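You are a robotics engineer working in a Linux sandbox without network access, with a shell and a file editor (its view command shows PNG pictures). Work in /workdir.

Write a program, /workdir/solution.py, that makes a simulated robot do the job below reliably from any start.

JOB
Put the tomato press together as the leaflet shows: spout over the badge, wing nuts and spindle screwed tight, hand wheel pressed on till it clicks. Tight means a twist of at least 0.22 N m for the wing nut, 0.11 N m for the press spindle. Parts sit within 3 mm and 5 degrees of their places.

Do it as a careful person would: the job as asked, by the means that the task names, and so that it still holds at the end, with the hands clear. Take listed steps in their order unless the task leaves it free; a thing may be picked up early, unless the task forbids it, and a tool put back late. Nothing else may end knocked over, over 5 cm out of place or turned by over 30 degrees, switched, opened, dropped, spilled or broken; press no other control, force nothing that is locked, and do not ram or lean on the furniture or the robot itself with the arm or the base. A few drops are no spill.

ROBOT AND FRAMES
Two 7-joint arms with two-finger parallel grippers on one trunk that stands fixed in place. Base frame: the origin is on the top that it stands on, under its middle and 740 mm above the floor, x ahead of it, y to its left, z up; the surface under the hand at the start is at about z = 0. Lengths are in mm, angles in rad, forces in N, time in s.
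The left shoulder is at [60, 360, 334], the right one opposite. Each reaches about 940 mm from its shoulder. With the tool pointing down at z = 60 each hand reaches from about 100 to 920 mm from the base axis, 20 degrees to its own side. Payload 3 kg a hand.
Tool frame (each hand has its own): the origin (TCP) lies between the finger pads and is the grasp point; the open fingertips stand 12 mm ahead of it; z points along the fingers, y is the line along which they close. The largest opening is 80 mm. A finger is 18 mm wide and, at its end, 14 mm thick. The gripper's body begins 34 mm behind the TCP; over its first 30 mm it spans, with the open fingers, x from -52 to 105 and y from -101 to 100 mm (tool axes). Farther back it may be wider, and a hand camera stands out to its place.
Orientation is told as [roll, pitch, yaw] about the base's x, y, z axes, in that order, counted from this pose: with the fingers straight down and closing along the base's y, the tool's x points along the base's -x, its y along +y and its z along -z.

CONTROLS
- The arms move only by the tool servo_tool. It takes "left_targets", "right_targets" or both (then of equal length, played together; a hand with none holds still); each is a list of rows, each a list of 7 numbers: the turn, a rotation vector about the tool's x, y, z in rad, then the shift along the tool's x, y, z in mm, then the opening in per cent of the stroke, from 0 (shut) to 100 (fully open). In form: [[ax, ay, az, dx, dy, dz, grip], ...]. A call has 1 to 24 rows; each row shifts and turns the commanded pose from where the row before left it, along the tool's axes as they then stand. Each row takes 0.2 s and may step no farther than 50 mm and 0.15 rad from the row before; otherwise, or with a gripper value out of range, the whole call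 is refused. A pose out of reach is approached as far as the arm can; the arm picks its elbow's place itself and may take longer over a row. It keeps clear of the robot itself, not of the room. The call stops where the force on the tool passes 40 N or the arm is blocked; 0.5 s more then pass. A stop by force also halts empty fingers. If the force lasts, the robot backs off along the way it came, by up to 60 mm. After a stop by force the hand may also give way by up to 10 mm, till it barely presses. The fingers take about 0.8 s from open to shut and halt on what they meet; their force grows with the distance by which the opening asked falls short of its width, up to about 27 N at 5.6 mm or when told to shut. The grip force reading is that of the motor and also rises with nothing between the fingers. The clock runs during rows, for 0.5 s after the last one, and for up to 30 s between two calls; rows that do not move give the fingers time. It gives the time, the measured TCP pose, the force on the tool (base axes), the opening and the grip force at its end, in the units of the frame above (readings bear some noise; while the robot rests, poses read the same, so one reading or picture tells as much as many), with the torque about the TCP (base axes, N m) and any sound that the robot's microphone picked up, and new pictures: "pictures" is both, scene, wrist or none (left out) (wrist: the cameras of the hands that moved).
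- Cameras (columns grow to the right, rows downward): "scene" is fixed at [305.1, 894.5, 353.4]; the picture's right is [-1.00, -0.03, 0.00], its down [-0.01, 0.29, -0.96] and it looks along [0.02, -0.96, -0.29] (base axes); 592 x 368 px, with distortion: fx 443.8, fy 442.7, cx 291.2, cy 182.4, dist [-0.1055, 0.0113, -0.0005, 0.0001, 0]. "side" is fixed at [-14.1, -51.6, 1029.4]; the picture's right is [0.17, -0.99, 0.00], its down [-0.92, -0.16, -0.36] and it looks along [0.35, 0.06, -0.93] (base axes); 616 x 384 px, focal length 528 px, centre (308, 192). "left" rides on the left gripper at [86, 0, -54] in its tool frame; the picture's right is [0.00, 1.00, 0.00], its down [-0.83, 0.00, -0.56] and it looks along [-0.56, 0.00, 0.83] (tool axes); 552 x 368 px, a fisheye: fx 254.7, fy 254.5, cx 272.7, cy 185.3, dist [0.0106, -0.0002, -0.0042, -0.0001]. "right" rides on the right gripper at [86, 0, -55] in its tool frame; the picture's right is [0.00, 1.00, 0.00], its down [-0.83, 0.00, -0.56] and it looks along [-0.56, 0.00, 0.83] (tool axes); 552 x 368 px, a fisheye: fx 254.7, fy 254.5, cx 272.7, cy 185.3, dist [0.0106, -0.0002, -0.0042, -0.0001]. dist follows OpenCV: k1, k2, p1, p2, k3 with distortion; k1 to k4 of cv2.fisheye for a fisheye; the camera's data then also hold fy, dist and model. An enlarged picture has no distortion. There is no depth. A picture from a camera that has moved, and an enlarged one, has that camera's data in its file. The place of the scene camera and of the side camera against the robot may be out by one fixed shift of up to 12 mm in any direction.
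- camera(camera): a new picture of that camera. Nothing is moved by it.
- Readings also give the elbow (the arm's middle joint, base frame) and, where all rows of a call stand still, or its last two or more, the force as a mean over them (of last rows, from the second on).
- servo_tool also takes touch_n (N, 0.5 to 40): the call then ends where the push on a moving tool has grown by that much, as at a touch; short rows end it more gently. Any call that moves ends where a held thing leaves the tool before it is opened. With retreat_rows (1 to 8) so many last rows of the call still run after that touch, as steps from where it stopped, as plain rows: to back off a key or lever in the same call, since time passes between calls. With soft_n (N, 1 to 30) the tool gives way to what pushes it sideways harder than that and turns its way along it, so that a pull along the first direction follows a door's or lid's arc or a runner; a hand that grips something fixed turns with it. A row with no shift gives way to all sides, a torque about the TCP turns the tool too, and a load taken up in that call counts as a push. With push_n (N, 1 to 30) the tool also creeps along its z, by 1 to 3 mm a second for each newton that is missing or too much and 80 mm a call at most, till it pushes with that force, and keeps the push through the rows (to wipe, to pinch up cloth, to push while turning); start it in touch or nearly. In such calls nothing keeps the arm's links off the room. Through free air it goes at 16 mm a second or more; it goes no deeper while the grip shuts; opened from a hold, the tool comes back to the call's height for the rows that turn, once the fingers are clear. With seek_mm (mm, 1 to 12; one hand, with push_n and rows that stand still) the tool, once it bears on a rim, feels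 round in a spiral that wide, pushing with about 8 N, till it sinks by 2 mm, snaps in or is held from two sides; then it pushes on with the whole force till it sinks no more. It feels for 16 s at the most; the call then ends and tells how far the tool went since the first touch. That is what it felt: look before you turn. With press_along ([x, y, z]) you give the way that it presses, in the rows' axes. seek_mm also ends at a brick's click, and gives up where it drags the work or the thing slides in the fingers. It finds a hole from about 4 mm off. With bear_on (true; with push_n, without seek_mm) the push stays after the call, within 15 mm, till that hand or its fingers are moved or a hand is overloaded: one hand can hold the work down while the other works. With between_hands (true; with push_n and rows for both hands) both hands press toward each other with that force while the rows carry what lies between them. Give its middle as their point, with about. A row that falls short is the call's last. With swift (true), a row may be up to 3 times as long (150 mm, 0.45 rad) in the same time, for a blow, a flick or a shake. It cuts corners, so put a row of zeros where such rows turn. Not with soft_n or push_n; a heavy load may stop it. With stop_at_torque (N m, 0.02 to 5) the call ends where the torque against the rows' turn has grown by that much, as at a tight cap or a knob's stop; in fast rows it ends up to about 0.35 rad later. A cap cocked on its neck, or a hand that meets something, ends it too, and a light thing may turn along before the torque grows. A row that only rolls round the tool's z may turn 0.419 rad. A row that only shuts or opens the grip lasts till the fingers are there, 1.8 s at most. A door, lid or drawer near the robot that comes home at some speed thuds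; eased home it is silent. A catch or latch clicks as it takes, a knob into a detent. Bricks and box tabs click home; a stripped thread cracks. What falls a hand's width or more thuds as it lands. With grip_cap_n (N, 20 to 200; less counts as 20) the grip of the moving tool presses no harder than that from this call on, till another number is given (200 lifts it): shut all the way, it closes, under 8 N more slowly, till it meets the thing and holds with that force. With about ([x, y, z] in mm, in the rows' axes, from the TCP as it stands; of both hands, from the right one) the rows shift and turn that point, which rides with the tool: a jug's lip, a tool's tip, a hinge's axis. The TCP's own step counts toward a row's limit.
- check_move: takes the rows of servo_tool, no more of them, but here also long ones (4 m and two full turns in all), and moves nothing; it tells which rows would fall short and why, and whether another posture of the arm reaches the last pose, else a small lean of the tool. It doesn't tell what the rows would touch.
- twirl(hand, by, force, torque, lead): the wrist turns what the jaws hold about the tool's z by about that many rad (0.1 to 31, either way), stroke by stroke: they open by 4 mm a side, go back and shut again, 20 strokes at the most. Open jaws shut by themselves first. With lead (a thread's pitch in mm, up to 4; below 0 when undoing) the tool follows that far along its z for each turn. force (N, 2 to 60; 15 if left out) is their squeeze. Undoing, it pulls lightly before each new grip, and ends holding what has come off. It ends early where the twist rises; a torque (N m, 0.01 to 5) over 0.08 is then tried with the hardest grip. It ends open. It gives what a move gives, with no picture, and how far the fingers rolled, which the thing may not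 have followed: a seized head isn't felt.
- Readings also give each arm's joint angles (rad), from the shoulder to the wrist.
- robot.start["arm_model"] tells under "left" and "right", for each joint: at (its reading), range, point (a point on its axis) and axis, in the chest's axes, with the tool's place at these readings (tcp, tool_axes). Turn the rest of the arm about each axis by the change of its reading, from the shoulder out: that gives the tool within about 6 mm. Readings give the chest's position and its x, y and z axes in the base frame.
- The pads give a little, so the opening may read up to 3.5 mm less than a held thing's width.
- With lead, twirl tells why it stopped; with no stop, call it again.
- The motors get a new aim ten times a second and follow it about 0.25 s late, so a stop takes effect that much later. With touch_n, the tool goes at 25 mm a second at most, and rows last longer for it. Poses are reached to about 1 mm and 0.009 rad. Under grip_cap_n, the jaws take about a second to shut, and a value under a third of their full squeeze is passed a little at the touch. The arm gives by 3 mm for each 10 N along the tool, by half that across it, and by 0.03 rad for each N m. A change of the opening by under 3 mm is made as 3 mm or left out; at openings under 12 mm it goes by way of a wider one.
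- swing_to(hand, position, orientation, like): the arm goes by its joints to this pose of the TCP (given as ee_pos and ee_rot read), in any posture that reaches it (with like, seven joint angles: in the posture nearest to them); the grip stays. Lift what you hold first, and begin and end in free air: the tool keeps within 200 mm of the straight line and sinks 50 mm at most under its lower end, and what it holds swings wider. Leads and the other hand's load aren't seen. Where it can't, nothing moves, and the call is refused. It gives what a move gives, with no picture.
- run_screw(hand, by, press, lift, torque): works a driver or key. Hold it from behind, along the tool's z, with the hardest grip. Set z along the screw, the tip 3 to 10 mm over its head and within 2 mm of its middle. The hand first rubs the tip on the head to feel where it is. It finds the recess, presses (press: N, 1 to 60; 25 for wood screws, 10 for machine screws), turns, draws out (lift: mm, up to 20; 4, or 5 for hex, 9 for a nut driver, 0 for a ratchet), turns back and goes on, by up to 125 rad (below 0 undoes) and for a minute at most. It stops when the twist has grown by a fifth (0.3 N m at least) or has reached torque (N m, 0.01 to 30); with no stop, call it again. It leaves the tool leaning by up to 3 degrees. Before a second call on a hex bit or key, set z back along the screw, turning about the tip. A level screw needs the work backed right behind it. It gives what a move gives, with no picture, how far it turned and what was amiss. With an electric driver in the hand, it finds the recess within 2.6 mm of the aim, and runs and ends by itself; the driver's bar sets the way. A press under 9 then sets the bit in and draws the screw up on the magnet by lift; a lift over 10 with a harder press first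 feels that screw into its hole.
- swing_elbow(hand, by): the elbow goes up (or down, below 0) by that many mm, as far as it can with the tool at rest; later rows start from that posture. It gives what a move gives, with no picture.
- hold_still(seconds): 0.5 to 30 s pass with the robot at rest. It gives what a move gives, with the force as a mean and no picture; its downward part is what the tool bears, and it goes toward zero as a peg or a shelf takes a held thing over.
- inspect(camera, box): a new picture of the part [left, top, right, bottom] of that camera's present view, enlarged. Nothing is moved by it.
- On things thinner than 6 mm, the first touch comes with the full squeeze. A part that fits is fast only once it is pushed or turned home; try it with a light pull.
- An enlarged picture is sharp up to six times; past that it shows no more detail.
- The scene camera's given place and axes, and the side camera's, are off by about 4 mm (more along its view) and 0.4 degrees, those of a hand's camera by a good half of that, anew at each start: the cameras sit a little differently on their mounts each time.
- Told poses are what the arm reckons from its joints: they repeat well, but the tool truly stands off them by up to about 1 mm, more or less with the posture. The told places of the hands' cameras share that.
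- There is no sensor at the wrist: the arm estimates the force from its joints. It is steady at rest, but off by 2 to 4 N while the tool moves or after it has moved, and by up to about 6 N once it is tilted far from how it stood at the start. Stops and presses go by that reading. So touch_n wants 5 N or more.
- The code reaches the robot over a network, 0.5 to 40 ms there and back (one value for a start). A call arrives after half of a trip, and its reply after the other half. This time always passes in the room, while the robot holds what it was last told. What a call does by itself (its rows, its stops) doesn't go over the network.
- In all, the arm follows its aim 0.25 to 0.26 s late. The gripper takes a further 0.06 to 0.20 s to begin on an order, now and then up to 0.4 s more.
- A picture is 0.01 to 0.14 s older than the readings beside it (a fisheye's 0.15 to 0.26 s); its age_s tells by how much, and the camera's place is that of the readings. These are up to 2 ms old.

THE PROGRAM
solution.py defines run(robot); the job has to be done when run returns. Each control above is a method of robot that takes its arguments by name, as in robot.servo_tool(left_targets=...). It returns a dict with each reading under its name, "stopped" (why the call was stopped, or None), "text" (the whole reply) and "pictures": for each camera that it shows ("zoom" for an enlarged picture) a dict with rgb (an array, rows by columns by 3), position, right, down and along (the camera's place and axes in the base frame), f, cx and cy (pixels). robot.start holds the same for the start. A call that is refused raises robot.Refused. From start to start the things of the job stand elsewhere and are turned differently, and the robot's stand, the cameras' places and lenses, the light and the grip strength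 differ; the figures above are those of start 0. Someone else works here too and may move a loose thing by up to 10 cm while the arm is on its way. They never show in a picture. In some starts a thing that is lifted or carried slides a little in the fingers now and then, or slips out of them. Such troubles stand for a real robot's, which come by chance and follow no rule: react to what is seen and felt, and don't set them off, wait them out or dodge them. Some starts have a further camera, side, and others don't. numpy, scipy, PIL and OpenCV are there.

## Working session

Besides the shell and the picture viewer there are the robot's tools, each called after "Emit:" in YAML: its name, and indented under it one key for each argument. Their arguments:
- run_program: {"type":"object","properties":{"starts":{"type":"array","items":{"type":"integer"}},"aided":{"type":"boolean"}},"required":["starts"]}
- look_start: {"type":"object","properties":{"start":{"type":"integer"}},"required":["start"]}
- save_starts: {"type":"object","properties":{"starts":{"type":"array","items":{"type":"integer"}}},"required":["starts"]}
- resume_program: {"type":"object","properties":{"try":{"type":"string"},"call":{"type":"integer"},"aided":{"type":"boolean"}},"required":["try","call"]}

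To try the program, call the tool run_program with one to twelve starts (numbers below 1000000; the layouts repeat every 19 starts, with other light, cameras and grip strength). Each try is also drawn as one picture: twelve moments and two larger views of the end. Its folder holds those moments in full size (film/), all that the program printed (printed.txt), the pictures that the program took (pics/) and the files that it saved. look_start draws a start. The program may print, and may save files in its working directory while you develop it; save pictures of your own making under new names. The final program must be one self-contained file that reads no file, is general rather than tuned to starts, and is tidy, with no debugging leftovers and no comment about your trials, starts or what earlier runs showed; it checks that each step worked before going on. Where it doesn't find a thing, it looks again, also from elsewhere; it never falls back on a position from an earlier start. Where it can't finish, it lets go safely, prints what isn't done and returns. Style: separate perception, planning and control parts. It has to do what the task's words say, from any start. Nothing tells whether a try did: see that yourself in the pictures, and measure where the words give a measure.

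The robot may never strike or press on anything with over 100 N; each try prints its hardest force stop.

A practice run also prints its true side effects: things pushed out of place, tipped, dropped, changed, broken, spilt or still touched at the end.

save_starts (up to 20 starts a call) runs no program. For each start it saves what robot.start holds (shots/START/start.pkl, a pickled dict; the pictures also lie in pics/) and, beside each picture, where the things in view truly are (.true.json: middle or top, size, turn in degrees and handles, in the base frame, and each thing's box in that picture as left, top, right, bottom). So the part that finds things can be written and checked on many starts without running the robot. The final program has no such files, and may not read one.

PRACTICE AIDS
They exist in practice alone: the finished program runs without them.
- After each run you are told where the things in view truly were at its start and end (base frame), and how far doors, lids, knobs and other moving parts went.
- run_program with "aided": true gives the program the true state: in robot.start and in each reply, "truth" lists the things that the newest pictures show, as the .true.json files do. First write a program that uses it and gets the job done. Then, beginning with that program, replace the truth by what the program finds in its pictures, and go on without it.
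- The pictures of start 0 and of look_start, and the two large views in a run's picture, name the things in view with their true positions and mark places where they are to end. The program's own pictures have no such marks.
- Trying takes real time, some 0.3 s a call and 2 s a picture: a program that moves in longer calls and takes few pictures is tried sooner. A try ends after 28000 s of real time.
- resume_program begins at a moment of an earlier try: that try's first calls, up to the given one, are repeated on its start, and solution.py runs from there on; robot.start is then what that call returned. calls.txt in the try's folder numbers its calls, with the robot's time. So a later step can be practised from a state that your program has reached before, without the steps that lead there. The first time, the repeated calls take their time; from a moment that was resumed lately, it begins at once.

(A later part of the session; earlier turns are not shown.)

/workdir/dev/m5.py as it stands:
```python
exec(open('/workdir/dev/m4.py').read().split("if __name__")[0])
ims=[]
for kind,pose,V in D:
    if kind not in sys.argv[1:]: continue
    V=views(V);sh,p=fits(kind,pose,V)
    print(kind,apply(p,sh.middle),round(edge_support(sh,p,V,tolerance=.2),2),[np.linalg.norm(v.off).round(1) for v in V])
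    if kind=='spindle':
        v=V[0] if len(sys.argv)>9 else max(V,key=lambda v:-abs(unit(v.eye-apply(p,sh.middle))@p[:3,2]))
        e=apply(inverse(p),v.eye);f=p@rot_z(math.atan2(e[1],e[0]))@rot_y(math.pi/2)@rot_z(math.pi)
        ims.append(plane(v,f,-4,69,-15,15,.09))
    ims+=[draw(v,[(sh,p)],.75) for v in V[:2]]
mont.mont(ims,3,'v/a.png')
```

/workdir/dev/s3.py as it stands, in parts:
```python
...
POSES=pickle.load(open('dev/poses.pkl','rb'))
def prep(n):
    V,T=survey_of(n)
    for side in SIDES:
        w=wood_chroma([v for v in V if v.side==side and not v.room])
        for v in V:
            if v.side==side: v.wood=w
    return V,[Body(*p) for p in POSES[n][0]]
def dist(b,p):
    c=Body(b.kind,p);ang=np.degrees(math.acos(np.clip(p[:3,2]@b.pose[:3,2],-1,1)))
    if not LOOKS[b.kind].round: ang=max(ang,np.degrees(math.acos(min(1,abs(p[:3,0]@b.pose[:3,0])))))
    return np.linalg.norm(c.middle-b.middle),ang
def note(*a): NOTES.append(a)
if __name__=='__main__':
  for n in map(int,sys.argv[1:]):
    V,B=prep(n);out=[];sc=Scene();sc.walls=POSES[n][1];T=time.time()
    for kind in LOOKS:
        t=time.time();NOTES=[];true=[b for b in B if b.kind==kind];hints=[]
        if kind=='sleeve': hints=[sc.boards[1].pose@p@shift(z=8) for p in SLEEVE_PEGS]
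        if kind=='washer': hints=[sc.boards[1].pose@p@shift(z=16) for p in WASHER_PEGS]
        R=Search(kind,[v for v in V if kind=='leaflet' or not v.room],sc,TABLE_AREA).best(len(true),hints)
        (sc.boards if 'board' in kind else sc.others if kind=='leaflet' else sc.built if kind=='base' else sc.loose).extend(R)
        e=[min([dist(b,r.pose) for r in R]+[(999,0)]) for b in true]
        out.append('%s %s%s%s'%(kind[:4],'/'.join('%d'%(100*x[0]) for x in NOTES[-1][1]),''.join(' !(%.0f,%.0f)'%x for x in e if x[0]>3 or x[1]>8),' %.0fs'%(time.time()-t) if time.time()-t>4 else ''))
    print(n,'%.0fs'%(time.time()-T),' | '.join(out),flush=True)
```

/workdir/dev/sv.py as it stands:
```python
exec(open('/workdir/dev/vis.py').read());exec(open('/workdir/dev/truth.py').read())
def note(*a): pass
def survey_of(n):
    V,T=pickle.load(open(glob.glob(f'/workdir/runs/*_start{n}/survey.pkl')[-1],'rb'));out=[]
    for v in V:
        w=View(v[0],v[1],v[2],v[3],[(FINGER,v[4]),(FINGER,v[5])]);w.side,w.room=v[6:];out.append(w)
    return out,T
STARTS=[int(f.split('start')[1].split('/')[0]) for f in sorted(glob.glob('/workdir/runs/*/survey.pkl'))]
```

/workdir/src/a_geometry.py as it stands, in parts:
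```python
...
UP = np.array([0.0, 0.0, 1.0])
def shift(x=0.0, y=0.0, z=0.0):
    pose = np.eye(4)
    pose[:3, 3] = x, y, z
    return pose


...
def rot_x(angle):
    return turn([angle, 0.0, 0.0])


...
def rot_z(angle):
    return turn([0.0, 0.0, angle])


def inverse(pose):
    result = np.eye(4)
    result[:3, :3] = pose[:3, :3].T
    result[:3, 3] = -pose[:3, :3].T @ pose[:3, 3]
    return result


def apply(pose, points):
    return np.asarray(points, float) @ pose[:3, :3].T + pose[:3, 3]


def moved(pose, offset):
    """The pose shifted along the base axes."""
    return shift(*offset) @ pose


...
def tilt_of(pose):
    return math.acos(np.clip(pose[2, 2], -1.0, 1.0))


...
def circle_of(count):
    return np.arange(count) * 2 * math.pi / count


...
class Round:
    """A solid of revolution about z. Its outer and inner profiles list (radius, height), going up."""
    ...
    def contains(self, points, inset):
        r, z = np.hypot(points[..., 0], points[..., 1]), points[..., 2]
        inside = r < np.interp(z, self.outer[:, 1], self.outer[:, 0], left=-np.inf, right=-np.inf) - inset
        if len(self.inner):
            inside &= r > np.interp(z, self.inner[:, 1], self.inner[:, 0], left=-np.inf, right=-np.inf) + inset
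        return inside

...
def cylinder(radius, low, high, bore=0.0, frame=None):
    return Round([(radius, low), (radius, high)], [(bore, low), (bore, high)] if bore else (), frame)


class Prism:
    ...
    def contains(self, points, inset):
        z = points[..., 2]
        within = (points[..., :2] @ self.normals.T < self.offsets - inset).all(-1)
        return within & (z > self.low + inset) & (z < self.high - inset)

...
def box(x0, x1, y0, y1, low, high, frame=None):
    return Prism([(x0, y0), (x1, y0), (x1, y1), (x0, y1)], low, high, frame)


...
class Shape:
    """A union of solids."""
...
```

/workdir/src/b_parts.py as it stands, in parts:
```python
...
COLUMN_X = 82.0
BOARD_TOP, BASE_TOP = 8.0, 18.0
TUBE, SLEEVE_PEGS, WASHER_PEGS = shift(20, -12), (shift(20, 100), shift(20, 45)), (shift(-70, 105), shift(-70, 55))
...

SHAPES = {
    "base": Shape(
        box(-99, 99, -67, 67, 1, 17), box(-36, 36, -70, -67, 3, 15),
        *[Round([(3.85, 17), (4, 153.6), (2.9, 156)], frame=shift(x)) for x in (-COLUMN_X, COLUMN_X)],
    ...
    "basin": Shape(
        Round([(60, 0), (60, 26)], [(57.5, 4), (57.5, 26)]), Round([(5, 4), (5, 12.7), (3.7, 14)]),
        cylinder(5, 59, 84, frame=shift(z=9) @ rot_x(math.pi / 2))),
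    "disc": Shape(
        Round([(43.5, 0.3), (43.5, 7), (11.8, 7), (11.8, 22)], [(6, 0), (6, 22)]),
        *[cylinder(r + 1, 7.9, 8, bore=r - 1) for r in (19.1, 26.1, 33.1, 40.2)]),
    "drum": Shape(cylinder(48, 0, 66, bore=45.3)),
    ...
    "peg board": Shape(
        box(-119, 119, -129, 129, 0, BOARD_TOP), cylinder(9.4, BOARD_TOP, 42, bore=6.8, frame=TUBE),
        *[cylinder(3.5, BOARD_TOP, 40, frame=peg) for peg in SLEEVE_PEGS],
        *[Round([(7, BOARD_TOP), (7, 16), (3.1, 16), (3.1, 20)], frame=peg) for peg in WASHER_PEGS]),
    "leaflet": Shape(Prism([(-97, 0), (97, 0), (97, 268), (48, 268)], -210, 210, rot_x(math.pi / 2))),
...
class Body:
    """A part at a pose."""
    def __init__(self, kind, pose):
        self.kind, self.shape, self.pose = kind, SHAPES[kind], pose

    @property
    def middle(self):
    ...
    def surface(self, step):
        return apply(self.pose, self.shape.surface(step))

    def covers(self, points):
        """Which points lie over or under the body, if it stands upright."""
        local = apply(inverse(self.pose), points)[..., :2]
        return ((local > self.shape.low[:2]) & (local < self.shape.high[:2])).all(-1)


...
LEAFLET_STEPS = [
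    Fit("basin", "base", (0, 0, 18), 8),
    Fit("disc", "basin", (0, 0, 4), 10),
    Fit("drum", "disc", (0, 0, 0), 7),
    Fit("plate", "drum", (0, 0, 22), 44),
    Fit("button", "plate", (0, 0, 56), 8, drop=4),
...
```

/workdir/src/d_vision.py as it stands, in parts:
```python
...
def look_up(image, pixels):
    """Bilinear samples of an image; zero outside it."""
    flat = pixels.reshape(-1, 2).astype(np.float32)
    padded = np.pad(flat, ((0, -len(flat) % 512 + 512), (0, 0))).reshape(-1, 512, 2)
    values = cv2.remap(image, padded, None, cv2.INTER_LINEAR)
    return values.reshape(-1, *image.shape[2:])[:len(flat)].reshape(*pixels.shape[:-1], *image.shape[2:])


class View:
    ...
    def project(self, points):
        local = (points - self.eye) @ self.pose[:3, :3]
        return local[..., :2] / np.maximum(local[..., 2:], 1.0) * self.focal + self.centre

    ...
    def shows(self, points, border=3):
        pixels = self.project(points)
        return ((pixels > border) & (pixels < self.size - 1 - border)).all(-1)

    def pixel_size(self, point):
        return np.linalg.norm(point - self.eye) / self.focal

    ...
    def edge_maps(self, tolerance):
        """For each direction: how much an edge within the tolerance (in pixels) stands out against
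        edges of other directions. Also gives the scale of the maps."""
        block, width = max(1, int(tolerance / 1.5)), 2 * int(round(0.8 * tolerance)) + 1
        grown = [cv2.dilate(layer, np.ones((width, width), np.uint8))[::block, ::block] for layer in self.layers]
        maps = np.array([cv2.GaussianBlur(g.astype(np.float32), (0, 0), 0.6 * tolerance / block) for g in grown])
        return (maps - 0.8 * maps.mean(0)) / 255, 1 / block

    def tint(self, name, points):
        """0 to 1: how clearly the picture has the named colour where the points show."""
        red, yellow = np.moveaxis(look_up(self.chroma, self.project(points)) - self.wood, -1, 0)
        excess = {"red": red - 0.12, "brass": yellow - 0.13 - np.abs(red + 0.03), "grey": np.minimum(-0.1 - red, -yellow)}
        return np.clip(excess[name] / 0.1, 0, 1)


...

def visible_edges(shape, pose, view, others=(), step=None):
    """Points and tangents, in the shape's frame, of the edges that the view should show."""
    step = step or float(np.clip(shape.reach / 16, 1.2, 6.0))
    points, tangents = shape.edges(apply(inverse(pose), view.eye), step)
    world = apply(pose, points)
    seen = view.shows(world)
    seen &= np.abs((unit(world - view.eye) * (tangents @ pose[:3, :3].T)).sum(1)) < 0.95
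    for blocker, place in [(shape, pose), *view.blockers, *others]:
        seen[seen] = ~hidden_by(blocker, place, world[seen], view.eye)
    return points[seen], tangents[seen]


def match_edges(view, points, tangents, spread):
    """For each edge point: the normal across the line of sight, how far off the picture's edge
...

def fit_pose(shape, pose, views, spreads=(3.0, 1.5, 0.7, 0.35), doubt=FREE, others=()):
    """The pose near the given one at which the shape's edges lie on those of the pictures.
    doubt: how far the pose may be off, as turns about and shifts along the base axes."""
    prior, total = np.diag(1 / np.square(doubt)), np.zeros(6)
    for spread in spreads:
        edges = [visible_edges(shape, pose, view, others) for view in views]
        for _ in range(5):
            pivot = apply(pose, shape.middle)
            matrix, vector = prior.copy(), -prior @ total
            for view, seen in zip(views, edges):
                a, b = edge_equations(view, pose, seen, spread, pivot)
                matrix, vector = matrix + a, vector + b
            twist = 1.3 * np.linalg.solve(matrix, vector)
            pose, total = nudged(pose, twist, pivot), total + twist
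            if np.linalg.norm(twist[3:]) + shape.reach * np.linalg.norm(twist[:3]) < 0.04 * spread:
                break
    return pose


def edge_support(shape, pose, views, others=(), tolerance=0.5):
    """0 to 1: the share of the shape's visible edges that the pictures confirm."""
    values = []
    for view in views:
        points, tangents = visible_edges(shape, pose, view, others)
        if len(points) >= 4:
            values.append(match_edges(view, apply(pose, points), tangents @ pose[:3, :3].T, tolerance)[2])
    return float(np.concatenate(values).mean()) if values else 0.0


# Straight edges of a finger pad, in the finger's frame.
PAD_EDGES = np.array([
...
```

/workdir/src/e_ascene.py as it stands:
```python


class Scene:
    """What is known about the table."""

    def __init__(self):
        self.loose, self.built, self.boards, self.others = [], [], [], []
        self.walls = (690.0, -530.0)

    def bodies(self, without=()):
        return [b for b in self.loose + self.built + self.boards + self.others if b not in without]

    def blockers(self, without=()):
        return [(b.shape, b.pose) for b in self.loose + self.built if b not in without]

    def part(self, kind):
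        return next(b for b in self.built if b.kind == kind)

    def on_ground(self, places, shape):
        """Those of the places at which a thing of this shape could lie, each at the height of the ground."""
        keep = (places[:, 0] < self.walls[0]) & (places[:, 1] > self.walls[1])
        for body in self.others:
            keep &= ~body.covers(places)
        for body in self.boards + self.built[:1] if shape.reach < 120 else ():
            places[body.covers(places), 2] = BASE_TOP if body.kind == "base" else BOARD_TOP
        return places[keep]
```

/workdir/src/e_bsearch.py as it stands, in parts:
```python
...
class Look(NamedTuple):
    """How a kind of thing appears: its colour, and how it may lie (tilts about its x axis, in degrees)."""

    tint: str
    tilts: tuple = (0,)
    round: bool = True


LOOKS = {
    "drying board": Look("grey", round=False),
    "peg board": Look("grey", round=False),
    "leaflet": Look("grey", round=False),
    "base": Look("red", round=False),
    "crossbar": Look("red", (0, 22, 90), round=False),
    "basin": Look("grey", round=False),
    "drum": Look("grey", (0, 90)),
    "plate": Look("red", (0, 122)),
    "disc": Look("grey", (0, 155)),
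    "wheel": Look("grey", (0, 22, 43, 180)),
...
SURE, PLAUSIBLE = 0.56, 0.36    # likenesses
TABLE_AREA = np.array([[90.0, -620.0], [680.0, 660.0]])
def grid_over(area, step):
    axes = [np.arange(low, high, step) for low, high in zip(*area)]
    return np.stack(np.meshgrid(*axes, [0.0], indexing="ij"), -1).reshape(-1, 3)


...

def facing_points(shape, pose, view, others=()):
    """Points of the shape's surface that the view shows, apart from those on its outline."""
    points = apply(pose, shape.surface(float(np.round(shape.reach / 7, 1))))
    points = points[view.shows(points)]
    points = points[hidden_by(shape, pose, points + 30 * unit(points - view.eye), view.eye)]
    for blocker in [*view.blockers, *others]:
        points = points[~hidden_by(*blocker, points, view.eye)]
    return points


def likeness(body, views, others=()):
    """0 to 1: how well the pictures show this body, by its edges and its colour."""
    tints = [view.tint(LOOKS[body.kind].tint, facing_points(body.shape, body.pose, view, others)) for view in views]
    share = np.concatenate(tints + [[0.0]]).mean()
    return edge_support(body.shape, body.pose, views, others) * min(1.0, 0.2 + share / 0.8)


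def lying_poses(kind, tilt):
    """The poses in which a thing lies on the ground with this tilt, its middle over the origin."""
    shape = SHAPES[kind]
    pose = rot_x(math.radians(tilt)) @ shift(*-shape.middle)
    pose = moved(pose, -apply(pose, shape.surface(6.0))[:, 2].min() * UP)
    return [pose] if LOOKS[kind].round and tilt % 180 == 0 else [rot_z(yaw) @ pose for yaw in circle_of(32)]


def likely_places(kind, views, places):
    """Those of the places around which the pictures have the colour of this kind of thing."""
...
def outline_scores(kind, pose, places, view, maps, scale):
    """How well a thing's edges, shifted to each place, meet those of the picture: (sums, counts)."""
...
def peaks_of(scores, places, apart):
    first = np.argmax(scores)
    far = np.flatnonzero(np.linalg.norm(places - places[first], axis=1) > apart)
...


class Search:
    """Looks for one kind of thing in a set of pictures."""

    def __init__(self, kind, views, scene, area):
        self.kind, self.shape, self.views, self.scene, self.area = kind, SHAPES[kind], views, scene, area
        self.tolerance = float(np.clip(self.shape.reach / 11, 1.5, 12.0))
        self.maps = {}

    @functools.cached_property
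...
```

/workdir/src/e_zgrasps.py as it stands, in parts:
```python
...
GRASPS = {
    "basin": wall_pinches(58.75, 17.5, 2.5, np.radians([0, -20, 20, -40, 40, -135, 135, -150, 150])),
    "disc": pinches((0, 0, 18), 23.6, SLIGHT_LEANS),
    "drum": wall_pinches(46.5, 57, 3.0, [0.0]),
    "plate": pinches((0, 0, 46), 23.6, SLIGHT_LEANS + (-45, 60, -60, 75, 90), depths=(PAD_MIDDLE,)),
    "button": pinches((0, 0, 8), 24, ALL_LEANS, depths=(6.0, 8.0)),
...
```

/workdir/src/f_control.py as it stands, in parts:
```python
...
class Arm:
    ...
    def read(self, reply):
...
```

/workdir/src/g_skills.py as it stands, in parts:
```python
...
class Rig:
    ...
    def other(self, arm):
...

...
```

View /workdir/v/a.png

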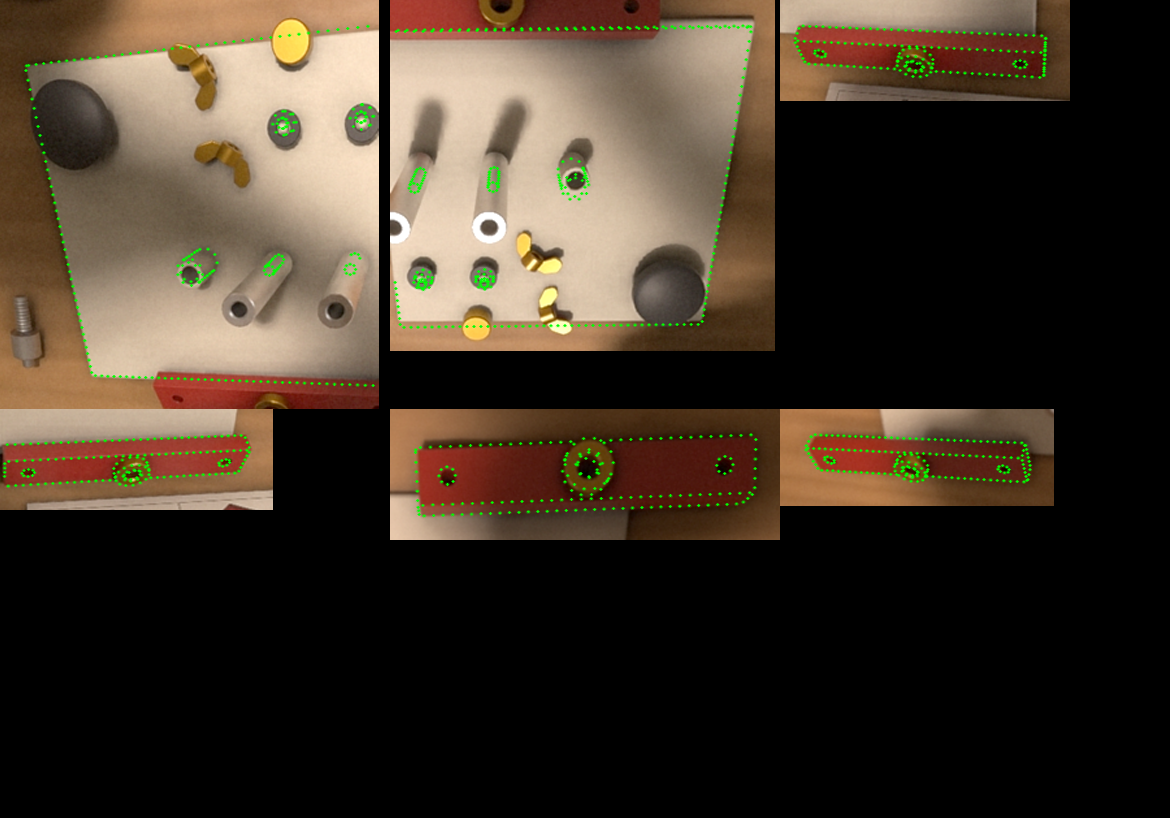

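```bash
cd /workdir && python3 - <<'EOF'
s=open('src/e_ascene.py').read()
s=s[:s.index('    def on_ground(')]+'''    def flats(self):
        """The level tops on which things may lie: (body, height of its top)."""
        tops = {"base": BASE_TOP, "crossbar": 16.0, "drying board": BOARD_TOP, "peg board": BOARD_TOP}
        return [(b, b.pose[2, 3] + tops[b.kind]) for b in self.boards + self.built if b.kind in tops]

    def ground(self, points):
        """The height of the top that lies under each point."""
        heights = np.zeros(len(points))
        for body, top in self.flats():
            heights[body.covers(points) & (points[:, 2] > top - 20)] = top
        return heights

    def resting_places(self, places):
        """Those of the places at which a thing could lie, each at the height of what it would lie on."""
        keep = (places[:, 0] < self.walls[0]) & (places[:, 1] > self.walls[1])
        for body in self.others:
            keep &= ~body.covers(places)
        places = places[keep]
        found = [places + self.ground(places + 20 * UP)[:, None] * UP]
        found += [places[body.covers(places)] + top * UP for body, top in self.flats() if top > 50]
        for peg in self.pegs(WASHER_PEGS):
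            found.append(places[np.linalg.norm(places[:, :2] - peg[:2, 3], axis=1) < 12] + WASHER_PEG_TOP * UP)
        return np.concatenate(found)

    def pegs(self, frames):
        return [board.pose @ frame for board in self.boards if board.kind == "peg board" for frame in frames]
'''
open('src/e_ascene.py','w').write(s)
s=open('src/b_parts.py').read()
s=s.replace("BOARD_TOP, BASE_TOP = 8.0, 18.0","BOARD_TOP, BASE_TOP, WASHER_PEG_TOP = 8.0, 18.0, 16.0")
s=s.replace("[(7, BOARD_TOP), (7, 16), (3.1, 16), (3.1, 20)]","[(7, BOARD_TOP), (7, WASHER_PEG_TOP), (3.1, WASHER_PEG_TOP), (3.1, 20)]")
s=s.replace("\nSHAPES = {",'''
SPOUT = cylinder(5, 59, 84, frame=shift(z=9) @ rot_x(math.pi / 2))
BADGE = box(-36, 36, -70, -67, 3, 15)
SPINDLE_TUBE = cylinder(9.4, BOARD_TOP, 42, bore=6.8, frame=TUBE)

SHAPES = {''')
s=s.replace("box(-99, 99, -67, 67, 1, 17), box(-36, 36, -70, -67, 3, 15),","box(-99, 99, -67, 67, 1, 17), BADGE,")
s=s.replace("""(3.7, 14)]),
        cylinder(5, 59, 84, frame=shift(z=9) @ rot_x(math.pi / 2))),""","(3.7, 14)]), SPOUT),")
s=s.replace("0, BOARD_TOP), cylinder(9.4, BOARD_TOP, 42, bore=6.8, frame=TUBE),","0, BOARD_TOP), SPINDLE_TUBE,")
open('src/b_parts.py','w').write(s)
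s=open('src/d_vision.py').read()
s=s.replace("    step = step or float(np.clip(shape.reach / 16, 1.2, 6.0))\n","    field = view.pixel_size(apply(pose, shape.middle)) * view.size[0]\n    step = float(np.clip(min(shape.reach / 16, field / 70), 1.0, 6.0))\n").replace("others=(), step=None):","others=()):")
a=s.index('def edge_support(');b=s.index('# Straight edges of a finger pad')
s=s[:a]+'''def confirmed_edges(shape, pose, views, others=(), tolerance=0.5):
    """0 to 1 for each of the shape's visible edge points: how well the pictures confirm it."""
    values = [np.zeros(0)]
    for view in views:
        points, tangents = visible_edges(shape, pose, view, others)
        if len(points) >= 4:
            values.append(match_edges(view, apply(pose, points), tangents @ pose[:3, :3].T, tolerance)[2])
    return np.concatenate(values)


def edge_support(shape, pose, views, others=(), tolerance=0.5):
    """0 to 1: the share of the shape's visible edges that the pictures confirm."""
    values = confirmed_edges(shape, pose, views, others, tolerance)
    return float(values.sum() / (len(values) + 4))


'''+s[b:]
open('src/d_vision.py','w').write(s)
s=open('src/e_bsearch.py').read()
s=s.replace('''    "disc": Look("grey", (0, 155)),''','''    "disc": Look("grey"),''').replace('(0, 22, 90), round=False','(0, 13, 26, 90), round=False')
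s=s.replace('''    round: bool = True
''','''    round: bool = True
    mark: Shape = None      # a small piece of it that tells how it is turned
    turns: int = 1          # in how many ways it looks the same apart from that
''')
s=s.replace('''"peg board": Look("grey", round=False)''','''"peg board": Look("grey", round=False, mark=Shape(SPINDLE_TUBE), turns=2)''')
s=s.replace('''"base": Look("red", round=False)''','''"base": Look("red", round=False, mark=Shape(BADGE), turns=2)''')
s=s.replace('''"basin": Look("grey", round=False)''','''"basin": Look("grey", mark=Shape(SPOUT), turns=120)''')
a=s.index('def likeness(');b=s.index('def lying_poses(')
s=s[:a]+'''def tint_share(tint, shape, pose, views, others=()):
    values = [view.tint(tint, facing_points(shape, pose, view, others)) for view in views]
    return np.concatenate(values + [[0.0]]).mean()


def turned_by_mark(body, views, others):
    """The body's pose, turned about its axis so that its mark (spout, badge or tube) is where it shows."""
    look = LOOKS[body.kind]

    def merit(pose):
        blockers = [(body.shape, pose), *others]
        if body.kind == "base":
            return tint_share("grey", look.mark, pose, views, blockers)
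        return (confirmed_edges(look.mark, pose, views, blockers, 2.0 if look.turns == 2 else 1.0) - 0.3).sum()

    return max((body.pose @ rot_z(a) for a in circle_of(look.turns)), key=merit)


'''+s[b:]
s=s.replace("def facing_points(shape, pose, view, others=()):","def facing_points(shape, pose, view, others):").replace("shape.surface(float(np.round(shape.reach / 7, 1)))","shape.surface(round(float(min(shape.reach / 7, 3 * np.ptp([shape.low, shape.high], axis=0).min())), 1))")
s=s[:s.index('class Search:')]+'''class Match(NamedTuple):
    body: Body
    likeness: float     # 0 to 1: the share of its edges and colour that the pictures confirm
    merit: float        # for comparing it with other readings of the same pictures


class Search:
    """Looks for one kind of thing in a set of pictures."""

    def __init__(self, kind, views, scene, area=TABLE_AREA):
        self.kind, self.shape, self.views, self.scene, self.area = kind, SHAPES[kind], views, scene, area
        self.tolerance = float(np.clip(self.shape.reach / 11, 1.5, 12.0))
        self.maps = {}

    @functools.cached_property
    def tiles(self):
        """The places that are worth trying, in groups that are seen from much the same direction."""
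        places = grid_over(self.area, 1.4 * self.tolerance)
        places = self.scene.resting_places(places) if self.kind in GRASPS else places
        places = likely_places(self.kind, self.views, places)
        cells = places // max(120.0, 2 * self.shape.reach)
        tiles = np.unique(cells, axis=0, return_inverse=True)[1].ravel()
        return [places[tiles == k] for k in np.unique(tiles)]

    def rough_poses(self, tilt, count, near=()):
        """The likeliest poses with this tilt, anywhere or near the given points."""
        found = []
        for tile in self.tiles:
            if len(near):
                tile = tile[np.linalg.norm(tile[:, None, :2] - np.array(near)[:, :2], axis=-1).min(1) < 25]
            seeing = [view for view in self.views if view.shows(tile).sum() > 0.05 * len(tile)]
            for view in set(seeing) - set(self.maps):
                self.maps[view] = view.edge_maps(self.tolerance / view.pixel_size(tile[0]))
            for pose in lying_poses(self.kind, tilt) if seeing else ():
                sums, counts = sum(np.array(outline_scores(self.kind, pose, tile, v, *self.maps[v])) for v in seeing)
                found += [(sums[k] / counts[k], moved(pose, tile[k])) for k in peaks_of(sums / counts, tile, self.shape.reach)]
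        kept = []
        for _, pose in sorted(found, key=lambda item: -item[0]):
            rivals = [p for p in kept if np.linalg.norm(apply(p - pose, self.shape.middle)) < self.shape.reach]
            if len(kept) < count and len(rivals) < 2 and all(np.abs(p - pose)[:3, :3].max() > 0.6 for p in rivals):
                kept.append(pose)
        return kept

    def surroundings(self, pose):
        middle = apply(pose, self.shape.middle)
        return ([view for view in self.views if view.shows(middle, -0.6 * self.shape.reach / view.pixel_size(middle))],
                [b for b in self.scene.blockers() if np.linalg.norm(apply(b[1], b[0].middle) - middle) < 250])

    def refined(self, pose, widest=None, level=None):
        """The best match near this pose. A thing that starts out level stays so."""
        views, others = self.surroundings(pose)
        level = abs(pose[2, 2]) > 0.99999 if level is None else level
        doubt = (1e-4, 1e-4, 0.3, 20, 20, 1.5) if level else (0.25, 0.25, 0.3, 6, 6, 3)
        spreads = [s for s in (8.0, 4.0, 2.0) if s < (widest or 1.4 * self.tolerance)] + [1.0, 0.5]
        body = Body(self.kind, fit_pose(self.shape, pose, views, spreads, doubt, others))
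        edges = confirmed_edges(self.shape, body.pose, views, others)
        colour = min(1.0, 0.2 + tint_share(LOOKS[self.kind].tint, self.shape, body.pose, views, others) / 0.8)
        likeness = colour * edges.sum() / (len(edges) + 8)
        points = body.surface(6.0)
        clearance = abs((points[:, 2] - self.scene.ground(points)).min())
        merit = likeness + 0.1 * math.log(1 + len(edges) / max(len(views), 1)) + 0.04 * level
        return Match(body, likeness, merit - (0 if level else 0.025 * np.clip(clearance - 1.5, 0, 4)))

    def polished(self, match):
        """The match, or a better one right beside it."""
        body = match.body
        if LOOKS[self.kind].mark:
            match = self.refined(turned_by_mark(body, *self.surroundings(body.pose)), 2.5)
        starts = [moved(match.body.pose, 3 * np.array([math.cos(a), math.sin(a), 0])) for a in circle_of(4)]
        matches = [match] + [self.refined(pose, 1.5) for pose in starts]
        if self.kind in GRASPS:
            matches.append(self.refined(match.body.pose, 2.5, level=False))
        return max(matches, key=lambda m: m.merit)

    def distinct(self, matches):
        kept = []
        for match in sorted(matches, key=lambda m: -m.merit):
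            if not any(overlap(match.body, other) for other in self.scene.bodies() + [m.body for m in kept]):
                kept.append(match)
        return kept

    def best(self, count, hints=()):
        """Up to so many bodies. If the hints are borne out, no other pose is tried."""
        matches = [self.refined(pose) for pose in hints]
        if sum(m.likeness > SURE for m in self.distinct(matches)) >= count:
            return [m.body for m in self.distinct(matches)[:count]]
        for tilt in LOOKS[self.kind].tilts:
            sure = [m.body.middle for m in self.distinct(matches) if m.likeness > SURE]
            poses = self.rough_poses(tilt, 2 * count + 1) if len(sure) < count else self.rough_poses(tilt, 2 * count, sure)
            matches += [self.refined(pose) for pose in poses]
        matches = self.distinct(matches)
        matches[:count] = [self.polished(m) for m in matches[:count]]
        note(self.kind, [(round(m.likeness, 2), m.body.middle.round(), round(math.degrees(tilt_of(m.body.pose)))) for m in matches[:count + 1]])
        return [m.body for m in matches[:count] if m.likeness > PLAUSIBLE]


def overlap(body, other):
    """Whether two bodies claim the same place."""
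    apart = np.linalg.norm(body.middle - other.middle)
    if body.kind == other.kind or "board" in body.kind:
        return apart < 0.8 * np.sort(body.shape.high - body.shape.low)[1]
    return "board" not in other.kind and apart < body.shape.reach + other.shape.reach and \\
        other.shape.contains(apply(inverse(other.pose), body.surface(6.0)), 1.0).mean() > 0.15


def table_edge(views, axis, distances, span):
    """Where the wood ends along a base axis: that of the distances at which it gives way to grey."""
    steps = []
    for view in views:
        points = np.zeros((len(distances), len(span), 3))
        points[..., axis], points[..., 1 - axis] = distances[:, None], span
        grey = np.where(view.shows(points), look_up(view.chroma, view.project(points))[..., 0], np.nan)
        steps.append(grey[:-6] - grey[6:])
    steps = np.concatenate(steps, 1)
    seen = np.isfinite(steps).sum(1)
    drop = np.clip(np.nan_to_num(steps), -0.2, 0.2).sum(1) / (seen + 20)
    note("edge", axis, distances[3 + np.argmax(drop)], drop.max())
    return distances[3 + np.argmax(drop)] if drop.max() > 0.05 else None
'''
open('src/e_bsearch.py','w').write(s)
s=open('dev/s3.py').read()
s=s.replace("sc.walls=POSES[n][1];T=time.time()","T=time.time();NOTES=[]\n    sc.walls=(table_edge(V,0,np.arange(620,1000,2.),np.arange(-500,600,10.)) or 690,table_edge(V,1,np.arange(-470,-900,-2.),np.arange(100,680,10.)) or -530);print(NOTES,POSES[n][1])")
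s=s.replace(".best(len(true),hints)",".best(len(true),hints);NOTES.insert(0,(0,[]))").replace("if not LOOKS[b.kind].round: ang=max(ang,np.degrees(math.acos(min(1,abs(p[:3,0]@b.pose[:3,0])))))","L=LOOKS[b.kind];c0=p[:3,0]@b.pose[:3,0]\n    if L.mark or not L.round: ang=max(ang,np.degrees(math.acos(np.clip(c0 if L.mark or b.kind=='leaflet' else abs(c0),-1,1))))")
open('dev/s3.py','w').write(s)
EOF
cat > dev/par.sh <<'EOF'
#!/bin/bash
# par.sh script "args1" "args2"
export OMP_NUM_THREADS=1 OPENBLAS_NUM_THREADS=1
timeout 560 python3 $1 $2 > /tmp/o1 2>&1 & timeout 560 python3 $1 $3 >/tmp/o2 2>&1; wait; cat /tmp/o1 /tmp/o2 | sed 's/np.float64//g'
EOF
chmod +x dev/par.sh; dev/par.sh dev/s3.py "21 23 25 26 28" "30 32 33 35 36"
```

```text
[('edge', 0, (744.0), (0.05508647132758519)), ('edge', 1, (-634.0), (0.16813871846396541))] ((740.0), (-635.0))
21 43s dryi 69/47 | peg  64/12 | leaf 68/18 !(4,0) | base 73/12 | cros 70/11 | basi 64/25 | drum 66/25 | plat 77/13 | disc 45/37 | whee 61/32 9s | slee  | wash  | spin 56/25 7s | butt 74/28 | nut 60/57 5s
[('edge', 0, (744.0), (0.07942402422727651)), ('edge', 1, (-586.0), (0.16856122257733586))] ((740.0), (-585.0))
23 33s dryi 74/47 | peg  65 | leaf 68/32 !(4,0) | base 71 | cros 75/10 | basi 70/31 | drum 75/28 | plat 82/13 | disc 62/27 | whee 70/41 | slee  | wash  | spin 61/33 | butt 56/30 5s | nut 67/64/17 6s
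[('edge', 0, (742.0), (0.057806177953978875)), ('edge', 1, (-684.0), (0.16803821901074883))] ((740.0), (-685.0))
25 26s dryi 75/51 | peg  65/16 | leaf 64/25 !(7,1) | base 73/11 | cros 76/36 | basi 71/36 | drum 75/32 | plat 78/19 | disc 60/41 | whee 73/26 | slee  | wash  | spin 68 | butt 68/28 | nut 64/62/30
[('edge', 0, (740.0), (0.07137132769253984)), ('edge', 1, (-586.0), (0.16349173565300143))] ((740.0), (-585.0))
26 26s dryi 70/51 | peg  62 | leaf 68/23 !(4,0) | base 76 | cros 76/11 | basi 72/28 | drum 79/30 | plat 82/20 | disc 56/30 | whee 68/44 | slee  | wash  | spin 62/28 | butt 75/33 | nut 63/61 6s
[('edge', 0, (744.0), (0.08000001955271965)), ('edge', 1, (-682.0), (0.1673326167930551))] ((740.0), (-685.0))
28 37s dryi 62/52 | peg  61/26 | leaf 63/28 !(4,0) | base 66/10 | cros 71/11 | basi 70/36 | drum 75/32 | plat 79/19 | disc 62/42 !(5,0) | whee 56/48 8s | slee  | wash  | spin 53/25 7s | butt 64/32 | nut 62/56/13 5s
[('edge', 0, (692.0), (0.09602063979017791)), ('edge', 1, (-534.0), (0.1660691924014334))] ((690.0), (-535.0))
30 36s dryi 76/61 | peg  69/55 | leaf 79/22 !(4,0) | base 75/11 | cros 79/10 | basi 71/31 | drum 73/32 | plat 79/16 | disc 66/25 | whee 57/52 8s | slee  | wash  | spin 63/30 | butt 73/33 | nut 67/66 6s
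[('edge', 0, (690.0), (0.0710668007889136)), ('edge', 1, (-632.0), (0.17159583455040342))] ((690.0), (-635.0))
32 35s dryi 65/36 | peg  55/47 !(399,91) | leaf 73/26 | base 71/11 | cros 74/50 | basi 68/28 | drum 75/31 | plat 81/14 | disc 64/28 | whee 66/50 | slee 70/67/27 | wash 64/64/40 !(10,0) !(10,0) | spin 60/33 4s | butt 77/20 | nut 67/67 6s
[('edge', 0, (740.0), (0.08747027028146101)), ('edge', 1, (-584.0), (0.168534269236555))] ((740.0), (-585.0))
33 29s dryi 71/46 | peg  64 | leaf 72/17 | base 73 | cros 76/11 | basi 68/28 | drum 72/27 | plat 80/20 | disc 61/30 | whee 73/43 | slee  | wash  | spin 65/28 | butt 74/28 | nut 59/56/23 6s
[('edge', 0, (746.0), (0.07380535854167075)), ('edge', 1, (-584.0), (0.16437354305673976))] ((740.0), (-585.0))
35 33s dryi 69/49 | peg  59/14 | leaf 69/21 !(5,0) | base 73/13 | cros 65/11 | basi 70/25 | drum 77/28 | plat 81/14 | disc 56/26 | whee 72/40 | slee  | wash  | spin 50/26 7s | butt 64/18 | nut 59/56/19 6s
[('edge', 0, (742.0), (0.08432325046865186)), ('edge', 1, (-536.0), (0.16866997827457475))] ((730.0), (-535.0))
36 28s dryi 69/45 | peg  70 | leaf 71/44 !(4,0) | base 72 | cros 75/12 | basi 65/28 | drum 71/28 | plat 79/16 | disc 55/28 | whee 75/33 | slee  | wash  | spin 64/28 | butt 76/27 | nut 68/60/8 6s
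```

```bash
cd /workdir && python3 - <<'EOF'
s=open('src/e_bsearch.py').read()
s=s.replace('''    "drying board": Look("grey", round=False),
    "peg board": Look("grey", round=False, mark=Shape(SPINDLE_TUBE), turns=2),
    "leaflet": Look("grey", round=False),
''','''    "leaflet": Look("grey", round=False),
    "drying board": Look("grey", round=False),
    "peg board": Look("grey", round=False, mark=Shape(SPINDLE_TUBE), turns=2),
''')
s=s.replace('''    if body.kind == other.kind or "board" in body.kind:
        return apart < 0.8 * np.sort(body.shape.high - body.shape.low)[1]
    return "board" not in other.kind and apart''','''    if "board" in body.kind:
        return other.shape.reach > 160 and other.covers(body.surface(12.0)).mean() > 0.1
    if body.kind == other.kind:
        return apart < 0.8 * np.sort(body.shape.high - body.shape.low)[1]
    return "board" not in other.kind and apart''')
s=s.replace("drop.max() > 0.05","drop.max() > 0.03")
s=s.replace('''        places = self.scene.resting_places(places) if self.kind in GRASPS else places
''','''        if self.kind in GRASPS:
            places = self.scene.resting_places(places)
        for body in self.scene.others:
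            places = places[~body.covers(places)]
''')
s+='''

def usual_poses(kind, scene):
    """Where parts of this kind are kept when they are on their pegs."""
    pegs = {"sleeve": (SLEEVE_PEGS, BOARD_TOP), "washer": (WASHER_PEGS, WASHER_PEG_TOP)}
    frames, height = pegs.get(kind, ((), 0))
    return [moved(peg, height * UP) for peg in scene.pegs(frames)]


def read_walls(scene, views):
    front = table_edge(views, 0, np.arange(620, 1000, 2.0), np.arange(-500, 600, 10.0))
    side = table_edge(views, 1, np.arange(-470, -900, -2.0), np.arange(100, 680, 10.0))
    scene.walls = (front - 3 if front else scene.walls[0], side + 3 if side else scene.walls[1])


def read_table(scene, views, wide_views):
    """Bring the scene up to date from pictures of the whole table."""
    before, scene.loose = scene.loose, []
    if not scene.others:
        scene.others = Search("leaflet", views + wide_views, scene).best(1)
    boards, scene.boards = scene.boards, []
    for kind in ("drying board", "peg board"):
        known = [board for board in boards if board.kind == kind]
        scene.boards += Search(kind, views, scene).best(1, [board.pose for board in known]) or known
    press, scene.built = scene.built, []
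    found = Search("base", views, scene, carried=press[1:]).best(1, [base.pose for base in press[:1]])
    scene.built = press or found
    if found:
        scene.shift_press(found[0].pose @ inverse(scene.built[0].pose))
    for kind in LOOKS:
        count = sum(fit.kind == kind for fit in LEAFLET_STEPS) - sum(body.kind == kind for body in scene.built)
        if kind in GRASPS and count:
            hints = [body.pose for body in before if body.kind == kind] + usual_poses(kind, scene)
            scene.loose += Search(kind, views, scene).best(count, hints)
    return bool(found)
'''
s=s.replace('''    def __init__(self, kind, views, scene, area=TABLE_AREA):
''','''    def __init__(self, kind, views, scene, area=TABLE_AREA, carried=(), without=()):
        """carried: bodies that stand on the thing; without: bodies of the scene to leave out of account."""
''')
s=s.replace('''        self.maps = {}
''','''        self.known = scene.bodies(without)
        self.blockers, self.maps = scene.blockers(without), {}
        self.carried = [(body.shape, body.seat) for body in carried]
''')
s=s.replace('''                [b for b in self.scene.blockers() if np.linalg.norm(apply(b[1], b[0].middle) - middle) < 250])''','''                [b for b in self.blockers if np.linalg.norm(apply(b[1], b[0].middle) - middle) < 250]
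                + [(shape, pose @ seat) for shape, seat in self.carried])''')
s=s.replace("for other in self.scene.bodies() + [m.body for m in kept]","for other in self.known + [m.body for m in kept]")
open('src/e_bsearch.py','w').write(s)
s=open('src/e_ascene.py').read()
s=s.replace('''        for body in self.others:
            keep &= ~body.covers(places)
''','')
s=s.replace('''    def flats(self):''','''    def build(self, body):
        """From now on the body is a part of the press."""
        self.loose.remove(body)
        body.seat = inverse(self.built[0].pose) @ body.pose
        self.built.append(body)

    def shift_press(self, change):
        for body in self.built:
            body.pose = change @ body.pose

    def flats(self):''')
open('src/e_ascene.py','w').write(s)
s=open('src/b_parts.py').read()
s=s.replace("""        *[cylinder(r + 1, 7.9, 8, bore=r - 1) for r in (19.1, 26.1, 33.1, 40.2)]),""","""        Round([(41.4, 8)], [(39.2, 8)])),""")
s=s.replace("SHAPES[kind], pose\n","SHAPES[kind], pose\n        self.seat = None    # its pose on the base, once it is built in\n")
open('src/b_parts.py','w').write(s)
s=open('dev/s3.py').read().split("if __name__")[0]+'''if __name__=='__main__':
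  for n in map(int,sys.argv[1:]):
    V,B=prep(n);out=[];sc=Scene();T=time.time();NOTES=[]
    read_walls(sc,V);read_table(sc,[v for v in V if not v.room],[v for v in V if v.room]);t1=time.time()-T
    for rep in range(2):
      for b in B:
        x=min([dist(b,r.pose) for r in sc.bodies() if r.kind==b.kind]+[(999,0)])
        if x[0]>(3 if b.kind!='leaflet' else 9) or x[1]>8: out.append('%s!(%.0f,%.0f)'%(b.kind,*x))
      if rep==0: out.append(str([[round(y[0],2) for y in x[1]] for x in NOTES if x[0]=='disc']));read_table(sc,[v for v in V if not v.room],[]);out.append('|')
    print(n,'%.0fs %.0fs'%(t1,time.time()-T-t1),*out,flush=True)
    pickle.dump(([(b.kind,b.pose) for b in sc.bodies()],sc.walls),open(f'dev/found{n}.pkl','wb'))
'''
open('dev/s3.py','w').write(s)
EOF
dev/par.sh dev/s3.py "21 23 25 26 28" "30 32 33 35 36"; python3 dev/m5.py disc
```

```text
21 41s 10s disc!(3,0) [[(0.65), (0.51)]] | disc!(3,0)
23 33s 3s [[(0.71), (0.42)]] |
25 25s 3s [[(0.69), (0.55)]] |
26 29s 3s [[(0.69), (0.41)]] |
28 38s 15s disc!(5,0) [[(0.71), (0.52)]] | disc!(4,0)
30 35s 3s [[(0.73), (0.4)]] |
32 32s 5s [[(0.72), (0.41)]] | spindle!(4,4)
33 29s 3s [[(0.7), (0.39)]] | disc!(3,0)
35 35s 13s [[(0.68), (0.27)]] |
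36 29s 3s [[(0.69), (0.34)]] |
disc [256.489 415.469  18.603] 0.75 [np.float64(1.0), np.float64(1.1), np.float64(1.8)]
```

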